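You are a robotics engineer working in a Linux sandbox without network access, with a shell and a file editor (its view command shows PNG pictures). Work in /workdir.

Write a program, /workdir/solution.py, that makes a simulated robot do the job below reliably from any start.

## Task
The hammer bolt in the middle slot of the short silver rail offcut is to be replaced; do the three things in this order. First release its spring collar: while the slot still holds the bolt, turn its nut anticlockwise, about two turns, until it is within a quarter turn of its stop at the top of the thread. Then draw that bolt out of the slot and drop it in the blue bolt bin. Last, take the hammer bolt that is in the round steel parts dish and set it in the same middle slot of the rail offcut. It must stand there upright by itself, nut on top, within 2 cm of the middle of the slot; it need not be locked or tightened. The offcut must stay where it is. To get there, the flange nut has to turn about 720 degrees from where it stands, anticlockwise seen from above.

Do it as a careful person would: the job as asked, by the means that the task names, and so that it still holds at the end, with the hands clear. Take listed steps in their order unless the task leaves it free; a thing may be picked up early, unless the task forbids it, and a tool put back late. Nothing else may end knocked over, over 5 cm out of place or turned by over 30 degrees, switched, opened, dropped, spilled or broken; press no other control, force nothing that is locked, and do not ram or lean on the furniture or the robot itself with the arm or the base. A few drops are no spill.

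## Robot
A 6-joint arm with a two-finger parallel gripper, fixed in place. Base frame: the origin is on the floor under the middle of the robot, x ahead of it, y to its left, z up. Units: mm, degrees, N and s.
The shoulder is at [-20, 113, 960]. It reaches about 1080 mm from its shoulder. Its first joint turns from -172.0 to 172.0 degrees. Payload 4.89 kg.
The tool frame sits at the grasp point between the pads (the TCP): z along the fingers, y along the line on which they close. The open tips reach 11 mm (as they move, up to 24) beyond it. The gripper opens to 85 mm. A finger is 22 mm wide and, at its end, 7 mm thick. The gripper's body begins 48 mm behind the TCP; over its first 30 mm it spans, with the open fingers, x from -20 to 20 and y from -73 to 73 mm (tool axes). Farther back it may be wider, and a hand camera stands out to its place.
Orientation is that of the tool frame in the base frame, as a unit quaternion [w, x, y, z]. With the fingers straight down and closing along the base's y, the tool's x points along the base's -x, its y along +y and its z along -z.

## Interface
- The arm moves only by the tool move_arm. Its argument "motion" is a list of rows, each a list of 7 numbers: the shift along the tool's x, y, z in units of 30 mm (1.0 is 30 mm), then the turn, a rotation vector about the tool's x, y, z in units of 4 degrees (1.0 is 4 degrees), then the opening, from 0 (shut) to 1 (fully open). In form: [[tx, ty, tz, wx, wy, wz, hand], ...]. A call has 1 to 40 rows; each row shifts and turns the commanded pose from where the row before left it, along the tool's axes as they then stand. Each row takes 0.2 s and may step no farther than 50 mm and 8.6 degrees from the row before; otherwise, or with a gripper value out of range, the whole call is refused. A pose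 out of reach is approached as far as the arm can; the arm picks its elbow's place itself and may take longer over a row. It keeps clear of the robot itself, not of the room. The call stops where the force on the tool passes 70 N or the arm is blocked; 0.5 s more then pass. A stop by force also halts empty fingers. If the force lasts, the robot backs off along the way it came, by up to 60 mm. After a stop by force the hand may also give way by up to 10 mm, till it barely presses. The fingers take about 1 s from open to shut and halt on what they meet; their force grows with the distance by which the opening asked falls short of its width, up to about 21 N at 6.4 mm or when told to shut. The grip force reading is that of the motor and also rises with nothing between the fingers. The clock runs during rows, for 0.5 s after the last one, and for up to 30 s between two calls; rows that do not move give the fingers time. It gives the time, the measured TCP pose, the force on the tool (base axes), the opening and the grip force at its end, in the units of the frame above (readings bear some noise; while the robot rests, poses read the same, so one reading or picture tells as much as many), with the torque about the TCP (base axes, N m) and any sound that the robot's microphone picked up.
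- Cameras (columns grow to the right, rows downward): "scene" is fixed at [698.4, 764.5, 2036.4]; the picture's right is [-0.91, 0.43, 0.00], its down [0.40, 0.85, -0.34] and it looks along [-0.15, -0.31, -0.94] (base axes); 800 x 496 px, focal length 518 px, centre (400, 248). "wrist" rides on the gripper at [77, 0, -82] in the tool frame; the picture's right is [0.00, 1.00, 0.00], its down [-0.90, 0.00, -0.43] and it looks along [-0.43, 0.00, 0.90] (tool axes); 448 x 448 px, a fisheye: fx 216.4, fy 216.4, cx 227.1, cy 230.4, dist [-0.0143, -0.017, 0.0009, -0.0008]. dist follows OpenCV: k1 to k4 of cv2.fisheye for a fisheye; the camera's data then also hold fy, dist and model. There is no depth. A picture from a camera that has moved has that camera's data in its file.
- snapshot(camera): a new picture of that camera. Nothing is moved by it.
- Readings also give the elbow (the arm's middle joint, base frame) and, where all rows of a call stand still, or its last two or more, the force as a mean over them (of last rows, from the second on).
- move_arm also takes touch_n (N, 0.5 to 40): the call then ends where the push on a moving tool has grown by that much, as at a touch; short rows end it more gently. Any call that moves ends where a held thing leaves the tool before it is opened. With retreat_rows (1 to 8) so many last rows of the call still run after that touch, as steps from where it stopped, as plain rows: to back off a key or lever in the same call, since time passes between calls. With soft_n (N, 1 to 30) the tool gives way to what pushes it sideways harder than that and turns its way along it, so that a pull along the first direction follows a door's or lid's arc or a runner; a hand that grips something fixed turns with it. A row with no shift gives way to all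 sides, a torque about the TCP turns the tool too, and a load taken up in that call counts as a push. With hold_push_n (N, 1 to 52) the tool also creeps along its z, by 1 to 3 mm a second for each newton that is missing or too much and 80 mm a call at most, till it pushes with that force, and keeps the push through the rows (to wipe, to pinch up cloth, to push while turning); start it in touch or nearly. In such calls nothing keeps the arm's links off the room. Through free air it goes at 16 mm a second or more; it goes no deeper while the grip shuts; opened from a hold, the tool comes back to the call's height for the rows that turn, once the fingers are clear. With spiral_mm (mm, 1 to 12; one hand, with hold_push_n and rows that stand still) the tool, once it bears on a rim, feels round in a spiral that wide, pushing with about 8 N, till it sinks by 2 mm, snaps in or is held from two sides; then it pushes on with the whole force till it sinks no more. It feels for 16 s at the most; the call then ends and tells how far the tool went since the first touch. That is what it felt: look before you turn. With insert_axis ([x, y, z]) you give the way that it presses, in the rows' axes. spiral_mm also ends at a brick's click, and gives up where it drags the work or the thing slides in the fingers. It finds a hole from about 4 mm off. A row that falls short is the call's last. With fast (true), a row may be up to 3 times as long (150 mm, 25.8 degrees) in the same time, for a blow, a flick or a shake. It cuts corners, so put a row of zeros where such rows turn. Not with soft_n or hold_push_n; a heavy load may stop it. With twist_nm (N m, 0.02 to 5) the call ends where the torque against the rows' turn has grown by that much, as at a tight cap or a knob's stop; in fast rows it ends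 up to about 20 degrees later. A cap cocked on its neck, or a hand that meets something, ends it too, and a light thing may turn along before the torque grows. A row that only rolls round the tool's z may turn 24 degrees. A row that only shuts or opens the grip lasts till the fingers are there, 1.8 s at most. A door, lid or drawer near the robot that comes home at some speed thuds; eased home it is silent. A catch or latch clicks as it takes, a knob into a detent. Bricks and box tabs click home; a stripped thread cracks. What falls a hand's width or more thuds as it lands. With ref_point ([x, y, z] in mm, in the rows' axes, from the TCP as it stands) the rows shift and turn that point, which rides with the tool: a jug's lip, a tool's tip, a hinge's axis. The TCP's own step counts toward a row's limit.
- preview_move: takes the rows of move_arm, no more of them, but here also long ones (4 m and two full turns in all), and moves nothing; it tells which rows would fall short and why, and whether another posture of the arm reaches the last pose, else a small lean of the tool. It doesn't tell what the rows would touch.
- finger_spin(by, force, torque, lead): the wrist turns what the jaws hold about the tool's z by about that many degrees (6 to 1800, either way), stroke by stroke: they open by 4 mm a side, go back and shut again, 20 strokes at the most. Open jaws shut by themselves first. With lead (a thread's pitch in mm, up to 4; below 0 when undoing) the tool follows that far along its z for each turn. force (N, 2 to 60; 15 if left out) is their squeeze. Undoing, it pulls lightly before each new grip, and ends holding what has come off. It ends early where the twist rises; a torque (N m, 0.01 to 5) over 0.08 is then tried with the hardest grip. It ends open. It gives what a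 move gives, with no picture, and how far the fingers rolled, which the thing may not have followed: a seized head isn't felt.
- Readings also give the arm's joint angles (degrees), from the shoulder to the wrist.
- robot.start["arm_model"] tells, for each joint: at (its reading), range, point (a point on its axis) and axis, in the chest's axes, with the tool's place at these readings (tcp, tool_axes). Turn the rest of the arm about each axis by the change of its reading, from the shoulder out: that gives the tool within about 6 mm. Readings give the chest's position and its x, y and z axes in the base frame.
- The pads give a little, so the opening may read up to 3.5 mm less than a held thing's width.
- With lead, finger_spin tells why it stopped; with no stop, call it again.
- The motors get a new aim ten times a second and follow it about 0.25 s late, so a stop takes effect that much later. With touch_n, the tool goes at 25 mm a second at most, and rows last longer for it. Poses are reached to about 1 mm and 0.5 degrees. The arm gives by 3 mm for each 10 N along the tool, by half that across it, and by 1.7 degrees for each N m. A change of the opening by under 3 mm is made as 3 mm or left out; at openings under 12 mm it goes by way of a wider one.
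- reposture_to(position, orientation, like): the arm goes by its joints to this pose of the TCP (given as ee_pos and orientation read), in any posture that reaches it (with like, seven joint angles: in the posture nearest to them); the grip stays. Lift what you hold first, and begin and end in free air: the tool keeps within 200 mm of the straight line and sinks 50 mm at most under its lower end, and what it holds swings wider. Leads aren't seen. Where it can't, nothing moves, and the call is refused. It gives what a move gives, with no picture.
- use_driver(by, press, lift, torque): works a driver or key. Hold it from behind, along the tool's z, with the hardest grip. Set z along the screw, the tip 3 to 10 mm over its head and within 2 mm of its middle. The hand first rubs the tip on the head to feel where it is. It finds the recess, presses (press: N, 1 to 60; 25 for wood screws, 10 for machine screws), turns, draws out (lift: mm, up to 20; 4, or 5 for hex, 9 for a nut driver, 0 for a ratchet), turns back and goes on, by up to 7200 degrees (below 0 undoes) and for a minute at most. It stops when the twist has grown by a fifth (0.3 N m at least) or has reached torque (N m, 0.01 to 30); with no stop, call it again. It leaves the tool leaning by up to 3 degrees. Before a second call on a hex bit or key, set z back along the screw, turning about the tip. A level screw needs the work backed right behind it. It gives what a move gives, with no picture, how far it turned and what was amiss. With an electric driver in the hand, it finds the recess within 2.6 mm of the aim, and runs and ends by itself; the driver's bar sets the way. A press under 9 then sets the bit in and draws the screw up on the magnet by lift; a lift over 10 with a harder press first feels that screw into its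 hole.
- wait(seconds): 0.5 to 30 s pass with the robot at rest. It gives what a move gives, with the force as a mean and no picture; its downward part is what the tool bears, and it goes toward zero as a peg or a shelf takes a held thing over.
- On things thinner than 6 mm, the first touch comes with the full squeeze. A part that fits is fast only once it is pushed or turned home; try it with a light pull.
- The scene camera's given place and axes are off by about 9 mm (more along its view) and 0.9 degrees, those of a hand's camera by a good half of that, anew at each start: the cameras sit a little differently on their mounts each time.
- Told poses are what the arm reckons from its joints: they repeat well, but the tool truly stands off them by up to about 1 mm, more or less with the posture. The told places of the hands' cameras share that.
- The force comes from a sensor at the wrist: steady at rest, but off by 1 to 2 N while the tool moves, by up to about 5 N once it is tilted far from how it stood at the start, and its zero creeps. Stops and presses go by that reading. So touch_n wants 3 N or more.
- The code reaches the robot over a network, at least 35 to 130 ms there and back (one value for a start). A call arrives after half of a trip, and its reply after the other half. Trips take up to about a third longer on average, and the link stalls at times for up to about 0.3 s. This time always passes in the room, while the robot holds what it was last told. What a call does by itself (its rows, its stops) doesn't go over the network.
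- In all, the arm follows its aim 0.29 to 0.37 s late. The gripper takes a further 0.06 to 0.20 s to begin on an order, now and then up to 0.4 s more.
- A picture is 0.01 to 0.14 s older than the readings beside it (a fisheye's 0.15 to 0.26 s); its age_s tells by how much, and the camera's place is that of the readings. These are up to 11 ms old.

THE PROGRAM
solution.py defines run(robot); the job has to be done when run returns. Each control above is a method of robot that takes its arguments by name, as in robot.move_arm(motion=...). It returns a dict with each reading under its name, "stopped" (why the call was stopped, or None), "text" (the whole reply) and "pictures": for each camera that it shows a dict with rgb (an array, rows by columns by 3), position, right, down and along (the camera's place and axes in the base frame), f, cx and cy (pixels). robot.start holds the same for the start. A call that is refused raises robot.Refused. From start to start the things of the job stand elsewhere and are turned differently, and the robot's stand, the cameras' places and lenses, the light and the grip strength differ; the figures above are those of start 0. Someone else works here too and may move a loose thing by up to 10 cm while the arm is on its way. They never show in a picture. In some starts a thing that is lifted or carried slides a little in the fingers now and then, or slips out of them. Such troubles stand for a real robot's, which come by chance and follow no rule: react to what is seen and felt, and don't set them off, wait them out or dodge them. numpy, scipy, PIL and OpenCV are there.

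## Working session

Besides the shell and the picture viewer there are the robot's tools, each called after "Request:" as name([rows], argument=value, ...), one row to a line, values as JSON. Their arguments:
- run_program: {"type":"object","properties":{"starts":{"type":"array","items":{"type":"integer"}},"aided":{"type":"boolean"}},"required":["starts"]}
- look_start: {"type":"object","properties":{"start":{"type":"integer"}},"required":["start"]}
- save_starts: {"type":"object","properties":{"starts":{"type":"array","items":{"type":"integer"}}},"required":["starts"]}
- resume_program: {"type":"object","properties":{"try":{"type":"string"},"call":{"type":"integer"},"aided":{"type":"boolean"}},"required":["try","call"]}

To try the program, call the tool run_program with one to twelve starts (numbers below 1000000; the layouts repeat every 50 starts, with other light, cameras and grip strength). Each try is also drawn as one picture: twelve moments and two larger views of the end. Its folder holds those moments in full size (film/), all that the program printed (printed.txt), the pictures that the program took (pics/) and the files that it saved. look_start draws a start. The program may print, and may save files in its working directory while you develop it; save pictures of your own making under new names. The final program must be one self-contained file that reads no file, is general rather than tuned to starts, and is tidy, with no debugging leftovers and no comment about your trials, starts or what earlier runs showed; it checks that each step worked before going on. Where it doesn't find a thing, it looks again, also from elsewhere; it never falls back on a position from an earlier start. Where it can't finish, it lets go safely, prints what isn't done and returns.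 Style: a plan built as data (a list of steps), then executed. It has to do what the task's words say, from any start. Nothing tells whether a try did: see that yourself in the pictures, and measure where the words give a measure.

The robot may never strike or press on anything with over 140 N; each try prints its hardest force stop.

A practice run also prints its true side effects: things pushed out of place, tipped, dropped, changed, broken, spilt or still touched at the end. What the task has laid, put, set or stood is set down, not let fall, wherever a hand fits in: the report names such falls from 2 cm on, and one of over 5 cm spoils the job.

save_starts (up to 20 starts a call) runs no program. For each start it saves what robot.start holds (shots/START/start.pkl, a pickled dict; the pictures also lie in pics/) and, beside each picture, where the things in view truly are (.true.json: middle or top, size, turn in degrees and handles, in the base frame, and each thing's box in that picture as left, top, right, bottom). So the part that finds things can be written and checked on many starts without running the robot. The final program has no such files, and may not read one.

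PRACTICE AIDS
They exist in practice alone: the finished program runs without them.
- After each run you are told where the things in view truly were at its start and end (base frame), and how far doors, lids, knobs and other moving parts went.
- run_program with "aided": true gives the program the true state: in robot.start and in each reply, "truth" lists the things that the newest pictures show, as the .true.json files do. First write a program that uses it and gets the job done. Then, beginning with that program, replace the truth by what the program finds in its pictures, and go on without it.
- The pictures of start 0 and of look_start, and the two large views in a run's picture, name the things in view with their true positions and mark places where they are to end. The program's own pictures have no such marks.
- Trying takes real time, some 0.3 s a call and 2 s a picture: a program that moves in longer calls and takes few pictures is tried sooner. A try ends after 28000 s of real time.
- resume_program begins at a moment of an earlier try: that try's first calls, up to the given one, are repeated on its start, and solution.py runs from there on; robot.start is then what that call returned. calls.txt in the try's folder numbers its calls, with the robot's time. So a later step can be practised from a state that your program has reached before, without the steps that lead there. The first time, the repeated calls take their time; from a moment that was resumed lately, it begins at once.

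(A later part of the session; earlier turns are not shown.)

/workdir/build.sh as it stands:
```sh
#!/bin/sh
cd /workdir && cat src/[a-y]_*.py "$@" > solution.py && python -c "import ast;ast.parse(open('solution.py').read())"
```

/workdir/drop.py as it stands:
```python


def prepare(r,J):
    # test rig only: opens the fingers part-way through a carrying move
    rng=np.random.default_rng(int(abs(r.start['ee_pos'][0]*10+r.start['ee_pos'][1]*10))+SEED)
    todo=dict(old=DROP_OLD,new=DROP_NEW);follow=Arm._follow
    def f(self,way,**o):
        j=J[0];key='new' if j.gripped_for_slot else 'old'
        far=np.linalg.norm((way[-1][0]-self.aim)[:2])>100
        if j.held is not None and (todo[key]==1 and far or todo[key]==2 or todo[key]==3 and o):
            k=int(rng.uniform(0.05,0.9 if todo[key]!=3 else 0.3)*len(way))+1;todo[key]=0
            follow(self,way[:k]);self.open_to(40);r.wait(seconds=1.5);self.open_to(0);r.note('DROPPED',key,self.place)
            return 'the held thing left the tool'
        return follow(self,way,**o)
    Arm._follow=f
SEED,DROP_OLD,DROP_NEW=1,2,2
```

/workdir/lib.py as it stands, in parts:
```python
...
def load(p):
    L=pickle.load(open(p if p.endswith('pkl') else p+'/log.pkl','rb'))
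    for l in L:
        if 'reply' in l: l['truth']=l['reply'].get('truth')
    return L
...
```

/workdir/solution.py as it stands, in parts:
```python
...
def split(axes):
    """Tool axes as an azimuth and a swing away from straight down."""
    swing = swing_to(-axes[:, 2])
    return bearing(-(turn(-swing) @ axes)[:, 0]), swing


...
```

View /workdir/v/goals.png

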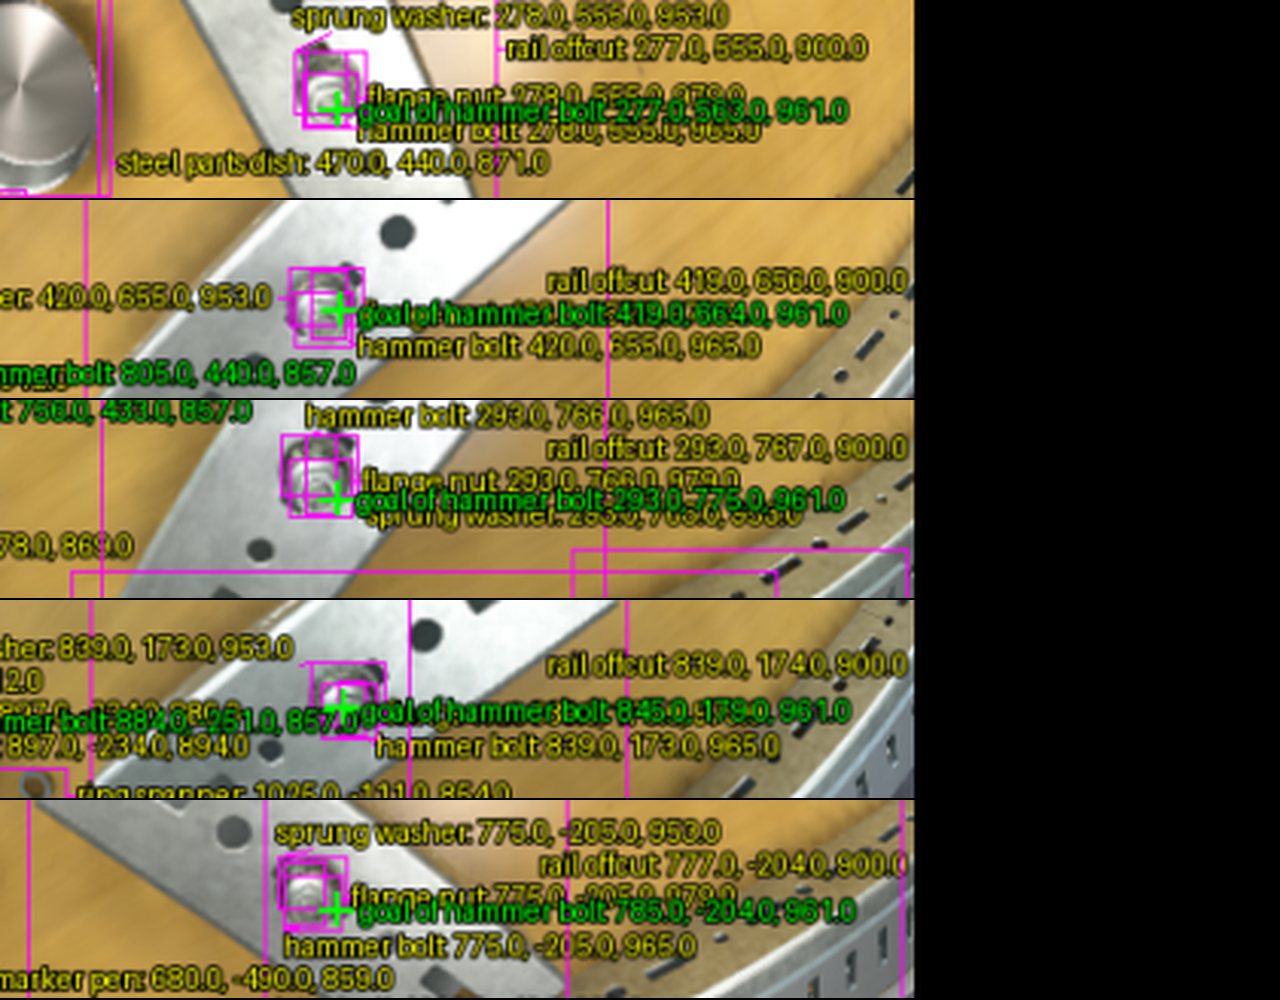

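```bash
cd /workdir && ./build.sh dev.py shove.py
```

```text
(no output)
```

Request:
run_program(starts=[203,217,226], aided=true)

```text
start 203: the program ran to its end; ended at 427 s after 169 calls; force stops 0; side effects: none; picture: runs/035_start203/film.png
truly, at the start (base frame, mm): flange nut middle [320.0, 661.0, 975.0], turned to 720.0 degrees (shut 0.0, open 3703.0); hammer bolt middle [320.0, 661.0, 965.0], turned 17.0 degrees; bolt bin middle [842.0, 470.0, 912.0], turned 78.0 degrees; hammer bolt middle [370.0, 440.0, 890.0], turned 0.0 degrees; rail offcut middle [320.0, 661.0, 900.0], turned 17.0 degrees
truly, at the end (base frame, mm): flange nut middle [935.0, 486.0, 866.0], turned to -0.0 degrees (shut 0.0, open 3703.0); hammer bolt middle [923.0, 479.0, 869.0], turned 142.0 degrees; bolt bin middle [844.0, 470.0, 912.0], turned 78.0 degrees; hammer bolt middle [321.0, 660.0, 965.0], turned -163.0 degrees; rail offcut middle [320.0, 661.0, 900.0], turned 17.0 degrees; flange nut middle [321.0, 660.0, 979.0], turned to 0.0 degrees (shut 0.0, open 3703.0); sprung washer middle [321.0, 660.0, 953.0], slid to -0.0 (shut 0.0, open 18.0); steel parts dish middle [398.0, 461.0, 871.0], turned -22.0 degrees
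truly, parts that move: flange nut turns from 0 (shut) to 3703 (open) degrees: 720 at the start, 0 to 720 on the way, -0 at the end; flange nut turns from 0 (shut) to 3703 (open) degrees: 720 at the start, 720 to 720 on the way, 720 at the end; sprung washer slides from 0 (shut) to 18 (open) mm: -0 at the start, -0 to -0 on the way, -0 at the end; flange nut turns from 0 (shut) to 3703 (open) degrees: 0 at the start, 0 to 0 on the way, 0 at the end; flange nut turns from 0 (shut) to 3703 (open) degrees: 620.9 at the start, 620.9 to 620.9 on the way, 620.9 at the end; flange nut turns from 0 (shut) to 3703 (open) degrees: 503.4 at the start, 383.2 to 503.4 on the way, 383.2 at the end; flange nut turns from 0 (shut) to 3703 (open) degrees: 261.3 at the start, 260.9 to 261.3 on the way, 260.9 at the end; flange nut turns from 0 (shut) to 3703 (open) degrees: 142.1 at the start, 142 to 142.1 on the way, 142 at the end
offcut [-86. -45.] Trouble: the fingers missed the nut.
bin [51. -6.] dish [ 23. -51.] Trouble: the fingers missed the bolt's flange.
grip [-33. -18.] The bolt is replaced.
turned 726 [z17 tw0 L20] [z9 tw-0 L20] 4.7 calls 169 t 426.7

start 217: the program ran to its end; ended at 359 s after 146 calls; force stops 0; side effects: none; picture: runs/035_start217/film.png
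truly, at the start (base frame, mm): flange nut middle [478.0, 675.0, 975.0], turned to 720.0 degrees (shut 0.0, open 3703.0); hammer bolt middle [478.0, 675.0, 965.0], turned -137.0 degrees; bolt bin middle [878.0, 383.0, 912.0], turned -126.0 degrees; hammer bolt middle [420.0, 390.0, 890.0], turned 0.0 degrees; rail offcut middle [478.0, 675.0, 900.0], turned -137.0 degrees
truly, at the end (base frame, mm): flange nut middle [859.0, 393.0, 894.0], turned to 0.0 degrees (shut 0.0, open 3703.0); hammer bolt middle [859.0, 393.0, 880.0], turned -170.0 degrees; bolt bin middle [878.0, 383.0, 912.0], turned -126.0 degrees; hammer bolt middle [479.0, 675.0, 965.0], turned -137.0 degrees; rail offcut middle [478.0, 675.0, 900.0], turned -137.0 degrees; flange nut middle [479.0, 675.0, 979.0], turned to 0.0 degrees (shut 0.0, open 3703.0); sprung washer middle [479.0, 675.0, 953.0], slid to -0.0 (shut 0.0, open 18.0); marker pen middle [740.0, 680.0, 859.0], turned 25.0 degrees; steel parts dish middle [420.0, 390.0, 871.0], turned 0.0 degrees; ring spanner middle [753.0, 596.0, 854.0], turned 12.0 degrees; short bracket middle [780.0, 820.0, 856.0], turned 70.0 degrees
truly, parts that move: flange nut turns from 0 (shut) to 3703 (open) degrees: 720 at the start, 0 to 720 on the way, 0 at the end; flange nut turns from 0 (shut) to 3703 (open) degrees: 720 at the start, 720 to 720 on the way, 720 at the end; sprung washer slides from 0 (shut) to 18 (open) mm: -0 at the start, -0 to -0 on the way, -0 at the end; flange nut turns from 0 (shut) to 3703 (open) degrees: 0 at the start, 0 to 0 on the way, 0 at the end; flange nut turns from 0 (shut) to 3703 (open) degrees: 720 at the start, 720 to 720 on the way, 720 at the end; flange nut turns from 0 (shut) to 3703 (open) degrees: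 656.3 at the start, 656.3 to 656.3 on the way, 656.3 at the end; flange nut turns from 0 (shut) to 3703 (open) degrees: 535 at the start, 535 to 535 on the way, 535 at the end; flange nut turns from 0 (shut) to 3703 (open) degrees: 534.8 at the start, 534.8 to 534.8 on the way, 534.8 at the end
offcut [27. -3.] Trouble: the fingers missed the nut.
bin [-19.   9.] dish [-28.  -8.] Trouble: the fingers missed the bolt's flange.
grip [-10.  44.] The bolt is replaced.
turned 726 [z11 tw0 L20] [z11 tw-1 L20] 0.6 0.3 10.9 calls 146 t 358.9

start 226: the program ran to its end; ended at 395 s after 159 calls; force stops 0; side effects: none; picture: runs/035_start226/film.png
truly, at the start (base frame, mm): flange nut middle [150.0, 622.0, 975.0], turned to 720.0 degrees (shut 0.0, open 3703.0); hammer bolt middle [150.0, 622.0, 965.0], turned 93.0 degrees; bolt bin middle [888.0, 474.0, 912.0], turned -90.0 degrees; rail offcut middle [150.0, 622.0, 900.0], turned 93.0 degrees; sprung washer middle [150.0, 622.0, 953.0], slid to -0.0 (shut 0.0, open 18.0)
truly, at the end (base frame, mm): flange nut middle [805.0, 445.0, 866.0], turned to 0.0 degrees (shut 0.0, open 3703.0); hammer bolt middle [817.0, 439.0, 869.0], turned -166.0 degrees; bolt bin middle [886.0, 474.0, 912.0], turned -90.0 degrees; hammer bolt middle [150.0, 621.0, 965.0], turned -89.0 degrees; rail offcut middle [150.0, 622.0, 900.0], turned 93.0 degrees; flange nut middle [150.0, 621.0, 979.0], turned to 0.0 degrees (shut 0.0, open 3703.0); sprung washer middle [150.0, 621.0, 953.0], slid to -0.0 (shut 0.0, open 18.0); steel parts dish middle [420.0, 440.0, 871.0], turned 0.0 degrees
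truly, parts that move: flange nut turns from 0 (shut) to 3703 (open) degrees: 720 at the start, 0 to 720 on the way, 0 at the end; sprung washer slides from 0 (shut) to 18 (open) mm: -0 at the start, -0 to -0 on the way, -0 at the end; flange nut turns from 0 (shut) to 3703 (open) degrees: 720 at the start, 720 to 720 on the way, 720 at the end; flange nut turns from 0 (shut) to 3703 (open) degrees: 0 at the start, 0 to 0 on the way, -0 at the end; flange nut turns from 0 (shut) to 3703 (open) degrees: 626.9 at the start, 626.9 to 626.9 on the way, 626.9 at the end; flange nut turns from 0 (shut) to 3703 (open) degrees: 507.4 at the start, 387 to 507.4 on the way, 387 at the end; flange nut turns from 0 (shut) to 3703 (open) degrees: 266 at the start, 265.3 to 266 on the way, 265.3 at the end; flange nut turns from 0 (shut) to 3703 (open) degrees: 146.7 at the start, 146.7 to 146.7 on the way, 146.7 at the end
offcut [-12. -75.] Trouble: the fingers missed the nut.
bin [ 5. 34.] dish [-70.  28.] Trouble: the hand met something on its way down.
grip [-20.  76.] The bolt is replaced.
turned 724 [z11 tw1 L20] [z10 tw1 L20] 10.3 calls 159 t 394.7
```

```bash
cd /workdir && grep -n "SHOVED dish" runs/035_start203/trace.txt && awk '/SHOVED dish/{f=1} f{print; n++} n>22{exit}' runs/035_start203/trace.txt | cut -c1-230; python - <<'E'
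import pickle
L=pickle.load(open('/workdir/runs/035_start203/log.pkl','rb'))
for x in L:
    for t in x.get('truth') or []:
        if t['name']=='steel parts dish': print(x.get('n'),x['tag'],t['centre'],t['yaw'])
E
```

```text
145:# SHOVED dish [ 23. -51.   0.]
# SHOVED dish [ 23. -51.   0.]
# > take_for_slot
# > pick_up
105 19 [23.4, -34.6, 2.1, 26.8, 0.0, 98.4] 46 > t 274.1 [390.5, 390.2, 949.2] az -1.2 tilt 20.0 F [0.3, 0.4, -0.9] Mz 0.02 w 45.9 0.1 j6 40.1  
106 6 10 [13.7, 0.0, 37.6, 0.0, 0.0, -0.0] 46 > t 276.9 [390.5, 390.0, 909.0] az -1.2 tilt 20.0 F [0.8, 0.3, -0.2] Mz 0.04 w 45.9 0.0 j6 40.1  
107 1 [0.0, 0.0, 0.0, 0.0, 0.0, 0.0] 0 > t 278.6 [390.0, 390.3, 909.8] az -1.3 tilt 20.2 F [0.9, 1.8, 1.1] Mz -0.01 w 5.6 33.2 j6 40.2  
108 1 [0.0, 0.0, 0.0, 0.0, 0.0, 0.0] 0 > t 279.6 [390.0, 390.3, 909.8] az -1.3 tilt 20.2 F [1.1, 1.8, 1.2] Mz 0.0 w 5.6 32.7 j6 40.2  
109 1 [0.0, 0.0, 0.0, 0.0, 0.0, 0.0] 46 > t 281.2 [390.4, 390.9, 908.7] az -1.3 tilt 20.1 F [0.8, 0.3, -1.0] Mz 0.05 w 45.9 0.0 j6 40.3  
110 6 [-50.1, -0.0, -137.6, 0.0, 0.0, 0.0] 46 > t 283.2 [390.0, 389.0, 1055.5] az -1.3 tilt 20.0 F [0.6, 0.2, -1.1] Mz 0.03 w 45.9 0.2 j6 40.2  
# > holds_new_bolt
# > find_dish
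# > find
# > view_from_above
111 9 [-10.0, -1.3, -23.4, -6.0, 18.7, -35.6] 46 > t 285.7 [395.5, 390.2, 1080.8] az 34.6 tilt 0.4 F [0.4, -0.3, -1.1] Mz 0.0 w 45.9 0.1 j6 -0.6  
112 snap 27 wrist view_from_above
# view parts dish [396. 390. 893.] (array([402., 463., 892.]), 0, np.float64(0.76))
# > view_from_above
113 4 [-48.1, 55.9, 0.0, 0.0, 0.0, -6.0] 46 > t 287.9 [400.9, 463.6, 1080.3] az 40.2 tilt 0.5 F [0.1, -0.5, -1.1] Mz 0.03 w 45.9 0.1 j6 -0.2  
114 snap 28 wrist view_from_above
# view parts dish [402. 463. 892.] (array([401., 463., 892.]), 0, np.float64(0.88))
# > retrieve_new_bolt
# > find_stray
# > inspect
2 view_from_above [370.0, 440.0, 871.0] 0.0
7 measure_offcut [370.0, 440.0, 871.0] 0.0
9 measure_offcut [370.0, 440.0, 871.0] 0.0
11 measure_offcut [370.0, 440.0, 871.0] 0.0
13 measure_offcut [370.0, 440.0, 871.0] 0.0
21 measure_offcut [370.0, 440.0, 871.0] 0.0
23 measure_offcut [370.0, 440.0, 871.0] 0.0
25 measure_offcut [370.0, 440.0, 871.0] 0.0
27 measure_offcut [370.0, 440.0, 871.0] 0.0
30 view_from_above [370.0, 440.0, 871.0] 0.0
32 view_from_above [370.0, 440.0, 871.0] 0.0
34 view_from_above [370.0, 440.0, 871.0] 0.0
36 measure_offcut [370.0, 440.0, 871.0] 0.0
38 measure_offcut [370.0, 440.0, 871.0] 0.0
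40 measure_offcut [370.0, 440.0, 871.0] 0.0
42 measure_offcut [370.0, 440.0, 871.0] 0.0
98 view_from_above [370.0, 440.0, 871.0] 0.0
100 inspect [370.0, 440.0, 871.0] 0.0
102 inspect [370.0, 440.0, 871.0] 0.0
104 inspect [370.0, 440.0, 871.0] 0.0
112 view_from_above [398.0, 461.0, 871.0] -22.0
114 view_from_above [398.0, 461.0, 871.0] -22.0
116 inspect [398.0, 461.0, 871.0] -22.0
118 inspect [398.0, 461.0, 871.0] -22.0
120 inspect [398.0, 461.0, 871.0] -22.0
122 inspect [398.0, 461.0, 871.0] -22.0
124 inspect [398.0, 461.0, 871.0] -22.0
127 inspect [398.0, 461.0, 871.0] -22.0
136 view_from_above [398.0, 461.0, 871.0] -22.0
138 measure_held [398.0, 461.0, 871.0] -22.0
140 measure_held [398.0, 461.0, 871.0] -22.0
155 measure_held [398.0, 461.0, 871.0] -22.0
157 measure_held [398.0, 461.0, 871.0] -22.0
164 inspect [398.0, 461.0, 871.0] -22.0
166 inspect [398.0, 461.0, 871.0] -22.0
168 inspect [398.0, 461.0, 871.0] -22.0
```

```bash
cd /workdir && ./build.sh dev.py drop.py
```

```text
(no output)
```

Request:
run_program(starts=[205,219,231], aided=true)

```text
start 205: the program ran to its end; ended at 390 s after 155 calls; force stops 0; side effects: none; picture: runs/036_start205/film.png
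truly, at the start (base frame, mm): flange nut middle [777.0, 302.0, 975.0], turned to 720.0 degrees (shut 0.0, open 3703.0); hammer bolt middle [777.0, 302.0, 965.0], turned 97.0 degrees; bolt bin middle [911.0, -221.0, 912.0], turned -119.0 degrees; rail offcut middle [777.0, 302.0, 900.0], turned 97.0 degrees
truly, at the end (base frame, mm): flange nut middle [900.0, -214.0, 894.0], turned to 0.0 degrees (shut 0.0, open 3703.0); bolt bin middle [911.0, -221.0, 912.0], turned -119.0 degrees; hammer bolt middle [777.0, 303.0, 965.0], turned 95.0 degrees; rail offcut middle [777.0, 302.0, 900.0], turned 97.0 degrees; flange nut middle [777.0, 303.0, 979.0], turned to 0.0 degrees (shut 0.0, open 3703.0); sprung washer middle [777.0, 303.0, 953.0], slid to -0.0 (shut 0.0, open 18.0); slotted rail middle [984.0, 501.0, 900.0], turned -45.0 degrees; steel parts dish middle [643.0, -21.0, 871.0], turned -45.0 degrees
truly, parts that move: flange nut turns from 0 (shut) to 3703 (open) degrees: 720 at the start, 720 to 720 on the way, 720 at the end; flange nut turns from 0 (shut) to 3703 (open) degrees: 720 at the start, 720 to 720 on the way, 720 at the end; sprung washer slides from 0 (shut) to 18 (open) mm: -0 at the start, -0 to -0 on the way, -0 at the end; flange nut turns from 0 (shut) to 3703 (open) degrees: 0 at the start, 0 to 0 on the way, 0 at the end; flange nut turns from 0 (shut) to 3703 (open) degrees: 720 at the start, 627.3 to 720 on the way, 627.3 at the end; flange nut turns from 0 (shut) to 3703 (open) degrees: 507.4 at the start, 387.5 to 507.4 on the way, 387.5 at the end; flange nut turns from 0 (shut) to 3703 (open) degrees: 267.6 at the start, 147.9 to 267.6 on the way, 147.9 at the end; flange nut turns from 0 (shut) to 3703 (open) degrees: 147.5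 at the start, 147.5 to 147.5 on the way, 147.5 at the end
Trouble: the bolt slipped out of the fingers.
Trouble: the bolt slipped out of the fingers.
The bolt is replaced.
turned 725 [z12 tw1 L20] 10.9 calls 155 t 390.0

start 219: the program ran to its end; ended at 522 s after 196 calls; force stops 0; side effects: none; picture: runs/036_start219/film.png
truly, at the start (base frame, mm): flange nut middle [125.0, 641.0, 975.0], turned to 720.0 degrees (shut 0.0, open 3703.0); hammer bolt middle [125.0, 641.0, 965.0], turned -149.0 degrees; bolt bin middle [729.0, 347.0, 912.0], turned 95.0 degrees; rail offcut middle [125.0, 641.0, 900.0], turned -149.0 degrees; flange nut middle [370.0, 390.0, 904.0], turned to 0.0 degrees (shut 0.0, open 3703.0); sprung washer middle [370.0, 390.0, 878.0], slid to -0.0 (shut 0.0, open 18.0)
truly, at the end (base frame, mm): flange nut middle [710.0, 347.0, 894.0], turned to 0.0 degrees (shut 0.0, open 3703.0); bolt bin middle [729.0, 347.0, 912.0], turned 95.0 degrees; hammer bolt middle [124.0, 641.0, 965.0], turned 30.0 degrees; rail offcut middle [125.0, 641.0, 900.0], turned -149.0 degrees; flange nut middle [124.0, 641.0, 979.0], turned to 0.1 degrees (shut 0.0, open 3703.0); sprung washer middle [124.0, 641.0, 953.0], slid to -0.0 (shut 0.0, open 18.0); steel parts dish middle [370.0, 390.0, 871.0], turned 0.0 degrees
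truly, parts that move: flange nut turns from 0 (shut) to 3703 (open) degrees: 720 at the start, 720 to 720 on the way, 720 at the end; flange nut turns from 0 (shut) to 3703 (open) degrees: 0 at the start, 0 to 0 on the way, 0 at the end; sprung washer slides from 0 (shut) to 18 (open) mm: -0 at the start, -0 to 0.1 on the way, -0 at the end; flange nut turns from 0 (shut) to 3703 (open) degrees: 720 at the start, 720 to 720 on the way, 720 at the end; flange nut turns from 0 (shut) to 3703 (open) degrees: 622.1 at the start, 622 to 622.1 on the way, 622 at the end; flange nut turns from 0 (shut) to 3703 (open) degrees: 501.5 at the start, 382.7 to 501.5 on the way, 382.7 at the end; flange nut turns from 0 (shut) to 3703 (open) degrees: 262.5 at the start, 141.4 to 262.5 on the way, 141.4 at the end; flange nut turns from 0 (shut) to 3703 (open) degrees: 141.5 at the start, 141.5 to 141.5 on the way, 141.5 at the end
Trouble: the bolt slipped out of the fingers.
Trouble: the bolt slipped out of the fingers.
The bolt is replaced.
turned 727 [z11 tw0 L20] 11.3 calls 196 t 521.6

start 231: the program ran to its end; ended at 488 s after 187 calls; force stops 0; side effects: none; picture: runs/036_start231/film.png
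truly, at the start (base frame, mm): flange nut middle [814.0, 134.0, 975.0], turned to 720.0 degrees (shut 0.0, open 3703.0); bolt bin middle [447.0, -185.0, 912.0], turned 34.0 degrees; rail offcut middle [814.0, 134.0, 900.0], turned 132.0 degrees; flange nut middle [440.0, 180.0, 904.0], turned to 0.0 degrees (shut 0.0, open 3703.0); sprung washer middle [440.0, 180.0, 878.0], slid to -0.0 (shut 0.0, open 18.0); steel parts dish middle [440.0, 180.0, 871.0], turned -90.0 degrees
truly, at the end (base frame, mm): hammer bolt middle [388.0, -195.0, 880.0], turned 84.0 degrees; bolt bin middle [445.0, -187.0, 912.0], turned 34.0 degrees; hammer bolt middle [813.0, 134.0, 965.0], turned -48.0 degrees; rail offcut middle [814.0, 134.0, 900.0], turned 132.0 degrees; flange nut middle [813.0, 134.0, 979.0], turned to 0.2 degrees (shut 0.0, open 3703.0); sprung washer middle [813.0, 134.0, 953.0], slid to -0.0 (shut 0.0, open 18.0); slotted rail middle [1050.0, 308.0, 900.0], turned -90.0 degrees; marker pen middle [730.0, -140.0, 859.0], turned -65.0 degrees; short bracket middle [870.0, -180.0, 856.0], turned -20.0 degrees; ring spanner middle [646.0, -153.0, 854.0], turned -78.0 degrees
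truly, parts that move: flange nut turns from 0 (shut) to 3703 (open) degrees: 720 at the start, 720 to 720 on the way, 720 at the end; flange nut turns from 0 (shut) to 3703 (open) degrees: 0 at the start, 0 to 0 on the way, 0 at the end; sprung washer slides from 0 (shut) to 18 (open) mm: -0 at the start, -0 to -0 on the way, -0 at the end; flange nut turns from 0 (shut) to 3703 (open) degrees: 614.7 at the start, 614.6 to 614.7 on the way, 614.6 at the end; flange nut turns from 0 (shut) to 3703 (open) degrees: 492.7 at the start, 492.7 to 492.7 on the way, 492.7 at the end; flange nut turns from 0 (shut) to 3703 (open) degrees: 492.3 at the start, 492.3 to 492.3 on the way, 492.3 at the end; flange nut turns from 0 (shut) to 3703 (open) degrees: 375.2 at the start, 374.9 to 375.2 on the way, 374.9 at the end; flange nut turns from 0 (shut) to 3703 (open) degrees: 255.6 at the start, 135.5 to 255.6 on the way, 135.5 at the end
Trouble: the bolt slipped out of the fingers.
Trouble: the bolt slipped out of the fingers.
The bolt is replaced.
turned 726 [z10 tw-50 L20] 10.9 calls 187 t 488.3
```

```bash
cd /workdir && ./build.sh && cp solution.py final_v5.py && rm -rf src_v5 && cp -r src src_v5 && wc -l solution.py && awk 'length>118{print FILENAME": "FNR": "length}' solution.py; grep -nE "truth|pickle|open\(|trace|Trace|start [0-9]|debug|TODO|prepare" solution.py; grep -n "print(" solution.py; python - <<'E'
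import ast,re,collections
src=open('/workdir/solution.py').read();t=ast.parse(src)
names=collections.Counter(re.findall(r'[A-Za-z_]\w*',src))
defs=[]
for n in ast.walk(t):
    if isinstance(n,(ast.FunctionDef,ast.ClassDef)): defs.append(n.name)
    if isinstance(n,ast.Name) and isinstance(n.ctx,ast.Store): defs.append(n.id)
    if isinstance(n,ast.Attribute) and isinstance(n.ctx,ast.Store): defs.append(n.attr)
    if isinstance(n,(ast.Import,ast.ImportFrom)): defs+= [(a.asname or a.name).split('.')[0] for a in n.names]
print('used once:',sorted({d for d in defs if names[d]==1}))
E
python -m pyflakes solution.py 2>&1 | head; grep -n "#" solution.py | cut -c1-150
```

```text
1391 solution.py
1365:        print(f"Trouble: {trouble}.")
1391:    print("Not done: " + "; ".join(step.name for step in undone) + "." if undone else "The bolt is replaced.")
used once: []
python3.13: No module named pyflakes
19:# The hand.
20:FINGERTIP = 24.1            # how far the shut fingers reach past the TCP
24:MOST_ROLL = 140.0           # either way from the middle of the last joint's range
25:VIEWING_LEAN = 20           # lets the wrist camera see a held bolt's head past its washer
29:# The bolt, from its foot up.
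30:FLANGE_HEIGHT = 35.0        # with the nut at its stop
32:FREE_SHANK = 16.3           # how far under the flange the fingertips stay clear of the washer
33:HALF_TILT = 45.0            # it can rest on its head's edge and its washer's rim
34:LYING_TILT = 103.0          # or on the rims of its washer and its flange
35:RESTING_HEIGHTS = {0.0: FLANGE_HEIGHT, HALF_TILT: 28.6, LYING_TILT: 12.8}   # of the flange's middle
36:SEAT_DEPTH = 11.0           # how far the foot lies under the rail's top when the washer rests on it
40:NUT_TRAVEL = 720.0          # to the stop, roughly
42:# The bench.
43:USUAL_BENCH_HEIGHT = 850.0  # only a first guess: the height is felt
44:TRAVEL_HEIGHT = 205.0       # over the bench
45:NEAREST, REACH = 300.0, 1120.0      # from the robot's column
48:# Shifts across the slot and twists with which a bolt that catches is lifted again.
50:# Shifts across the slot and twists with which the head is offered to it, the likeliest first.
54:# Pictures.
55:FAINT_EDGE = 0.05           # change of log brightness per pixel
76:# ---------------------------------------------------------------- geometry
152:# ---------------------------------------------------------------- the arm
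268:# ---------------------------------------------------------------- pictures
426:# ---------------------------------------------------------------- the things on the bench
431:    size: tuple             # length, width, height
432:    rounding: float         # radius of its corners seen from above
433:    floor: float            # height over the bench of the face that a bolt would rest on
435:    warmth: tuple           # range of log(red / blue)
436:    period: float           # of the yaws to search
452:    match: float = 0.0      # how well a picture bears it out (0 to 1)
546:# ---------------------------------------------------------------- the hammer bolt
558:# Head, washer, spring, flange, hexagon and stud, each with the spacing of its contour's points (None: it only hides).
695:    if abs(twist) < 7:      # within what the pictures can tell, so the earlier measurement counts for more
697:    return match, bolt._replace(flange=bolt.flange * [1, 0, 1])     # the pads keep it midway between them
700:# ---------------------------------------------------------------- looking and moving about the bench
712:        self.lean = 0.0         # at which the hand carries its load upright
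793:        elif self.mount is None:    # an unknown mount makes near things seem well above or below their height
885:# ---------------------------------------------------------------- the job
893:        self.turned = 0.0       # how far its nut has been turned
895:        self.held = None        # the bolt that is carried, in the tool's axes
897:        self.left_at = None     # where the bolt being worked on was last
903:    # ---- handling a bolt
986:    # ---- getting ready
1031:    # ---- the old bolt
1128:    # ---- the new bolt
1215:                if depth < -2:      # it touched early, so it has slid in the fingers
1226:    # ---- a bolt that has slipped out
1299:        if self.held.axes[2, 2] > -0.5:     # its stud is over 60 degrees off the line of the fingers
1307:    # ---- getting clear
1312:        arm.open_to(arm.opening)    # gives emptied fingers the time to shut
1332:# ---------------------------------------------------------------- the plan
1338:    retry: list = None      # the actions of further attempts, where they differ
1339:    vital: bool = True      # whether the later steps depend on it
1356:LAST_STEP = Step("take the hand clear", [Job.clear_hand], Job.hand_is_clear)    # whether or not the plan succeeds
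```

Request:
run_program(starts=[313,325,300,329])

```text
start 313: the program ran to its end; ended at 259 s after 99 calls; force stops 0; side effects: none; picture: runs/037_start313/film.png
truly, at the start (base frame, mm): flange nut middle [456.0, 617.0, 975.0], turned to 720.0 degrees (shut 0.0, open 3703.0); hammer bolt middle [456.0, 617.0, 965.0], turned -7.0 degrees; bolt bin middle [988.0, 400.0, 912.0], turned -155.0 degrees; rail offcut middle [456.0, 617.0, 900.0], turned -7.0 degrees
truly, at the end (base frame, mm): flange nut middle [1049.0, 323.0, 866.0], turned to -0.0 degrees (shut 0.0, open 3703.0); hammer bolt middle [1036.0, 322.0, 869.0], turned 117.0 degrees; bolt bin middle [988.0, 400.0, 912.0], turned -155.0 degrees; hammer bolt middle [455.0, 617.0, 965.0], turned -9.0 degrees; rail offcut middle [456.0, 617.0, 900.0], turned -7.0 degrees; flange nut middle [455.0, 617.0, 979.0], turned to 0.0 degrees (shut 0.0, open 3703.0); sprung washer middle [455.0, 617.0, 953.0], slid to -0.0 (shut 0.0, open 18.0); steel parts dish middle [470.0, 390.0, 871.0], turned 0.0 degrees; marker pen middle [790.0, 680.0, 859.0], turned 25.0 degrees
truly, parts that move: flange nut turns from 0 (shut) to 3703 (open) degrees: 720 at the start, 0 to 720 on the way, -0 at the end; flange nut turns from 0 (shut) to 3703 (open) degrees: 720 at the start, 720 to 720 on the way, 720 at the end; sprung washer slides from 0 (shut) to 18 (open) mm: -0 at the start, -0 to -0 on the way, -0 at the end; flange nut turns from 0 (shut) to 3703 (open) degrees: 0 at the start, 0 to 0 on the way, 0 at the end; flange nut turns from 0 (shut) to 3703 (open) degrees: 720 at the start, 609.2 to 720 on the way, 609.2 at the end; flange nut turns from 0 (shut) to 3703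 (open) degrees: 487.8 at the start, 487.7 to 487.8 on the way, 487.7 at the end; flange nut turns from 0 (shut) to 3703 (open) degrees: 369.4 at the start, 369.4 to 369.4 on the way, 369.4 at the end; flange nut turns from 0 (shut) to 3703 (open) degrees: 369 at the start, 369 to 369 on the way, 369 at the end
The bolt is replaced.

start 325: the program ran to its end; ended at 235 s after 96 calls; force stops 0; side effects: none; picture: runs/037_start325/film.png
truly, at the start (base frame, mm): flange nut middle [777.0, -204.0, 975.0], turned to 720.0 degrees (shut 0.0, open 3703.0); hammer bolt middle [777.0, -204.0, 965.0], turned 26.0 degrees; bolt bin middle [368.0, -576.0, 912.0], turned -2.0 degrees; rail offcut middle [777.0, -204.0, 900.0], turned 26.0 degrees; flange nut middle [390.0, -170.0, 904.0], turned to 0.0 degrees (shut 0.0, open 3703.0); sprung washer middle [390.0, -170.0, 878.0], slid to -0.0 (shut 0.0, open 18.0); steel parts dish middle [390.0, -170.0, 871.0], turned -90.0 degrees
truly, at the end (base frame, mm): flange nut middle [369.0, -556.0, 894.0], turned to 0.0 degrees (shut 0.0, open 3703.0); hammer bolt middle [369.0, -556.0, 880.0], turned -7.0 degrees; bolt bin middle [368.0, -576.0, 912.0], turned -2.0 degrees; hammer bolt middle [775.0, -204.0, 965.0], turned 26.0 degrees; rail offcut middle [777.0, -204.0, 900.0], turned 26.0 degrees; flange nut middle [775.0, -204.0, 979.0], turned to 0.1 degrees (shut 0.0, open 3703.0); sprung washer middle [775.0, -204.0, 953.0], slid to -0.0 (shut 0.0, open 18.0); slotted rail middle [1000.0, -41.0, 900.0], turned -90.0 degrees; marker pen middle [680.0, -490.0, 859.0], turned -65.0 degrees; short bracket middle [820.0, -530.0, 856.0], turned -20.0 degrees
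truly, parts that move: flange nut turns from 0 (shut) to 3703 (open) degrees: 720 at the start, 720 to 720 on the way, 720 at the end; flange nut turns from 0 (shut) to 3703 (open) degrees: 0 at the start, 0 to 0 on the way, 0 at the end; sprung washer slides from 0 (shut) to 18 (open) mm: -0 at the start, -0 to -0 on the way, -0 at the end; flange nut turns from 0 (shut) to 3703 (open) degrees: 655.5 at the start, 536.1 to 655.5 on the way, 536.1 at the end; flange nut turns from 0 (shut) to 3703 (open) degrees: 416.3 at the start, 416.3 to 416.3 on the way, 416.3 at the end; flange nut turns from 0 (shut) to 3703 (open) degrees: 296.3 at the start, 175.9 to 296.3 on the way, 175.9 at the end; flange nut turns from 0 (shut) to 3703 (open) degrees: 55.9 at the start, -0 to 55.9 on the way, 0 at the end; flange nut turns from 0 (shut) to 3703 (open) degrees: 0 at the start, 0 to 0 on the way, 0 at the end
The bolt is replaced.

start 300: the program ran to its end; ended at 245 s after 98 calls; force stops 0; side effects: none; picture: runs/037_start300/film.png
truly, at the start (base frame, mm): flange nut middle [376.0, 723.0, 975.0], turned to 720.0 degrees (shut 0.0, open 3703.0); bolt bin middle [878.0, 432.0, 912.0], turned -64.0 degrees; rail offcut middle [376.0, 723.0, 900.0], turned 125.0 degrees
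truly, at the end (base frame, mm): hammer bolt middle [883.0, 479.0, 869.0], turned -166.0 degrees; bolt bin middle [878.0, 432.0, 912.0], turned -64.0 degrees; hammer bolt middle [377.0, 721.0, 965.0], turned 124.0 degrees; rail offcut middle [376.0, 723.0, 900.0], turned 125.0 degrees; flange nut middle [377.0, 721.0, 979.0], turned to 0.0 degrees (shut 0.0, open 3703.0); sprung washer middle [377.0, 721.0, 953.0], slid to -0.0 (shut 0.0, open 18.0); steel parts dish middle [420.0, 440.0, 871.0], turned 0.0 degrees; slotted rail middle [291.0, 1050.0, 900.0], turned 0.0 degrees
truly, parts that move: flange nut turns from 0 (shut) to 3703 (open) degrees: 720 at the start, 0 to 720 on the way, 0 at the end; flange nut turns from 0 (shut) to 3703 (open) degrees: 720 at the start, 720 to 720 on the way, 720 at the end; sprung washer slides from 0 (shut) to 18 (open) mm: -0 at the start, -0 to -0 on the way, -0 at the end; flange nut turns from 0 (shut) to 3703 (open) degrees: 0 at the start, 0 to 0 on the way, 0 at the end; flange nut turns from 0 (shut) to 3703 (open) degrees: 611.9 at the start, 611.8 to 611.9 on the way, 611.8 at the end; flange nut turns from 0 (shut) to 3703 (open) degrees: 492 at the start, 371.9 to 492 on the way, 371.9 at the end; flange nut turns from 0 (shut) to 3703 (open) degrees: 252.3 at the start, 252.3 to 252.3 on the way, 252.3 at the end; flange nut turns from 0 (shut) to 3703 (open) degrees: 251.8 at the start, 251.8 to 251.8 on the way, 251.8 at the end
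The bolt is replaced.

start 329: the program ran to its end; ended at 267 s after 111 calls; force stops 0; side effects: none; picture: runs/037_start329/film.png
truly, at the start (base frame, mm): flange nut middle [842.0, 65.0, 975.0], turned to 720.0 degrees (shut 0.0, open 3703.0); bolt bin middle [559.0, -570.0, 912.0], turned 178.0 degrees; rail offcut middle [842.0, 65.0, 900.0], turned 137.0 degrees
truly, at the end (base frame, mm): flange nut middle [561.0, -563.0, 894.0], turned to 0.0 degrees (shut 0.0, open 3703.0); bolt bin middle [559.0, -570.0, 912.0], turned 178.0 degrees; hammer bolt middle [841.0, 65.0, 965.0], turned -42.0 degrees; rail offcut middle [842.0, 65.0, 900.0], turned 137.0 degrees; flange nut middle [841.0, 65.0, 979.0], turned to 0.0 degrees (shut 0.0, open 3703.0); sprung washer middle [841.0, 65.0, 953.0], slid to -0.0 (shut 0.0, open 18.0); slotted rail middle [1100.0, 59.0, 900.0], turned -90.0 degrees
truly, parts that move: flange nut turns from 0 (shut) to 3703 (open) degrees: 720 at the start, 0 to 720 on the way, 0 at the end; flange nut turns from 0 (shut) to 3703 (open) degrees: 720 at the start, 720 to 720 on the way, 720 at the end; sprung washer slides from 0 (shut) to 18 (open) mm: -0 at the start, -0 to -0 on the way, -0 at the end; flange nut turns from 0 (shut) to 3703 (open) degrees: 0 at the start, 0 to 0 on the way, 0 at the end; flange nut turns from 0 (shut) to 3703 (open) degrees: 625.6 at the start, 625.6 to 625.6 on the way, 625.6 at the end; flange nut turns from 0 (shut) to 3703 (open) degrees: 625.6 at the start, 625.6 to 625.6 on the way, 625.6 at the end; flange nut turns from 0 (shut) to 3703 (open) degrees: 503.9 at the start, 385.6 to 503.9 on the way, 385.6 at the end; flange nut turns from 0 (shut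) to 3703 (open) degrees: 503.9 at the start, 503.9 to 503.9 on the way, 503.9 at the end
The bolt is replaced.
```

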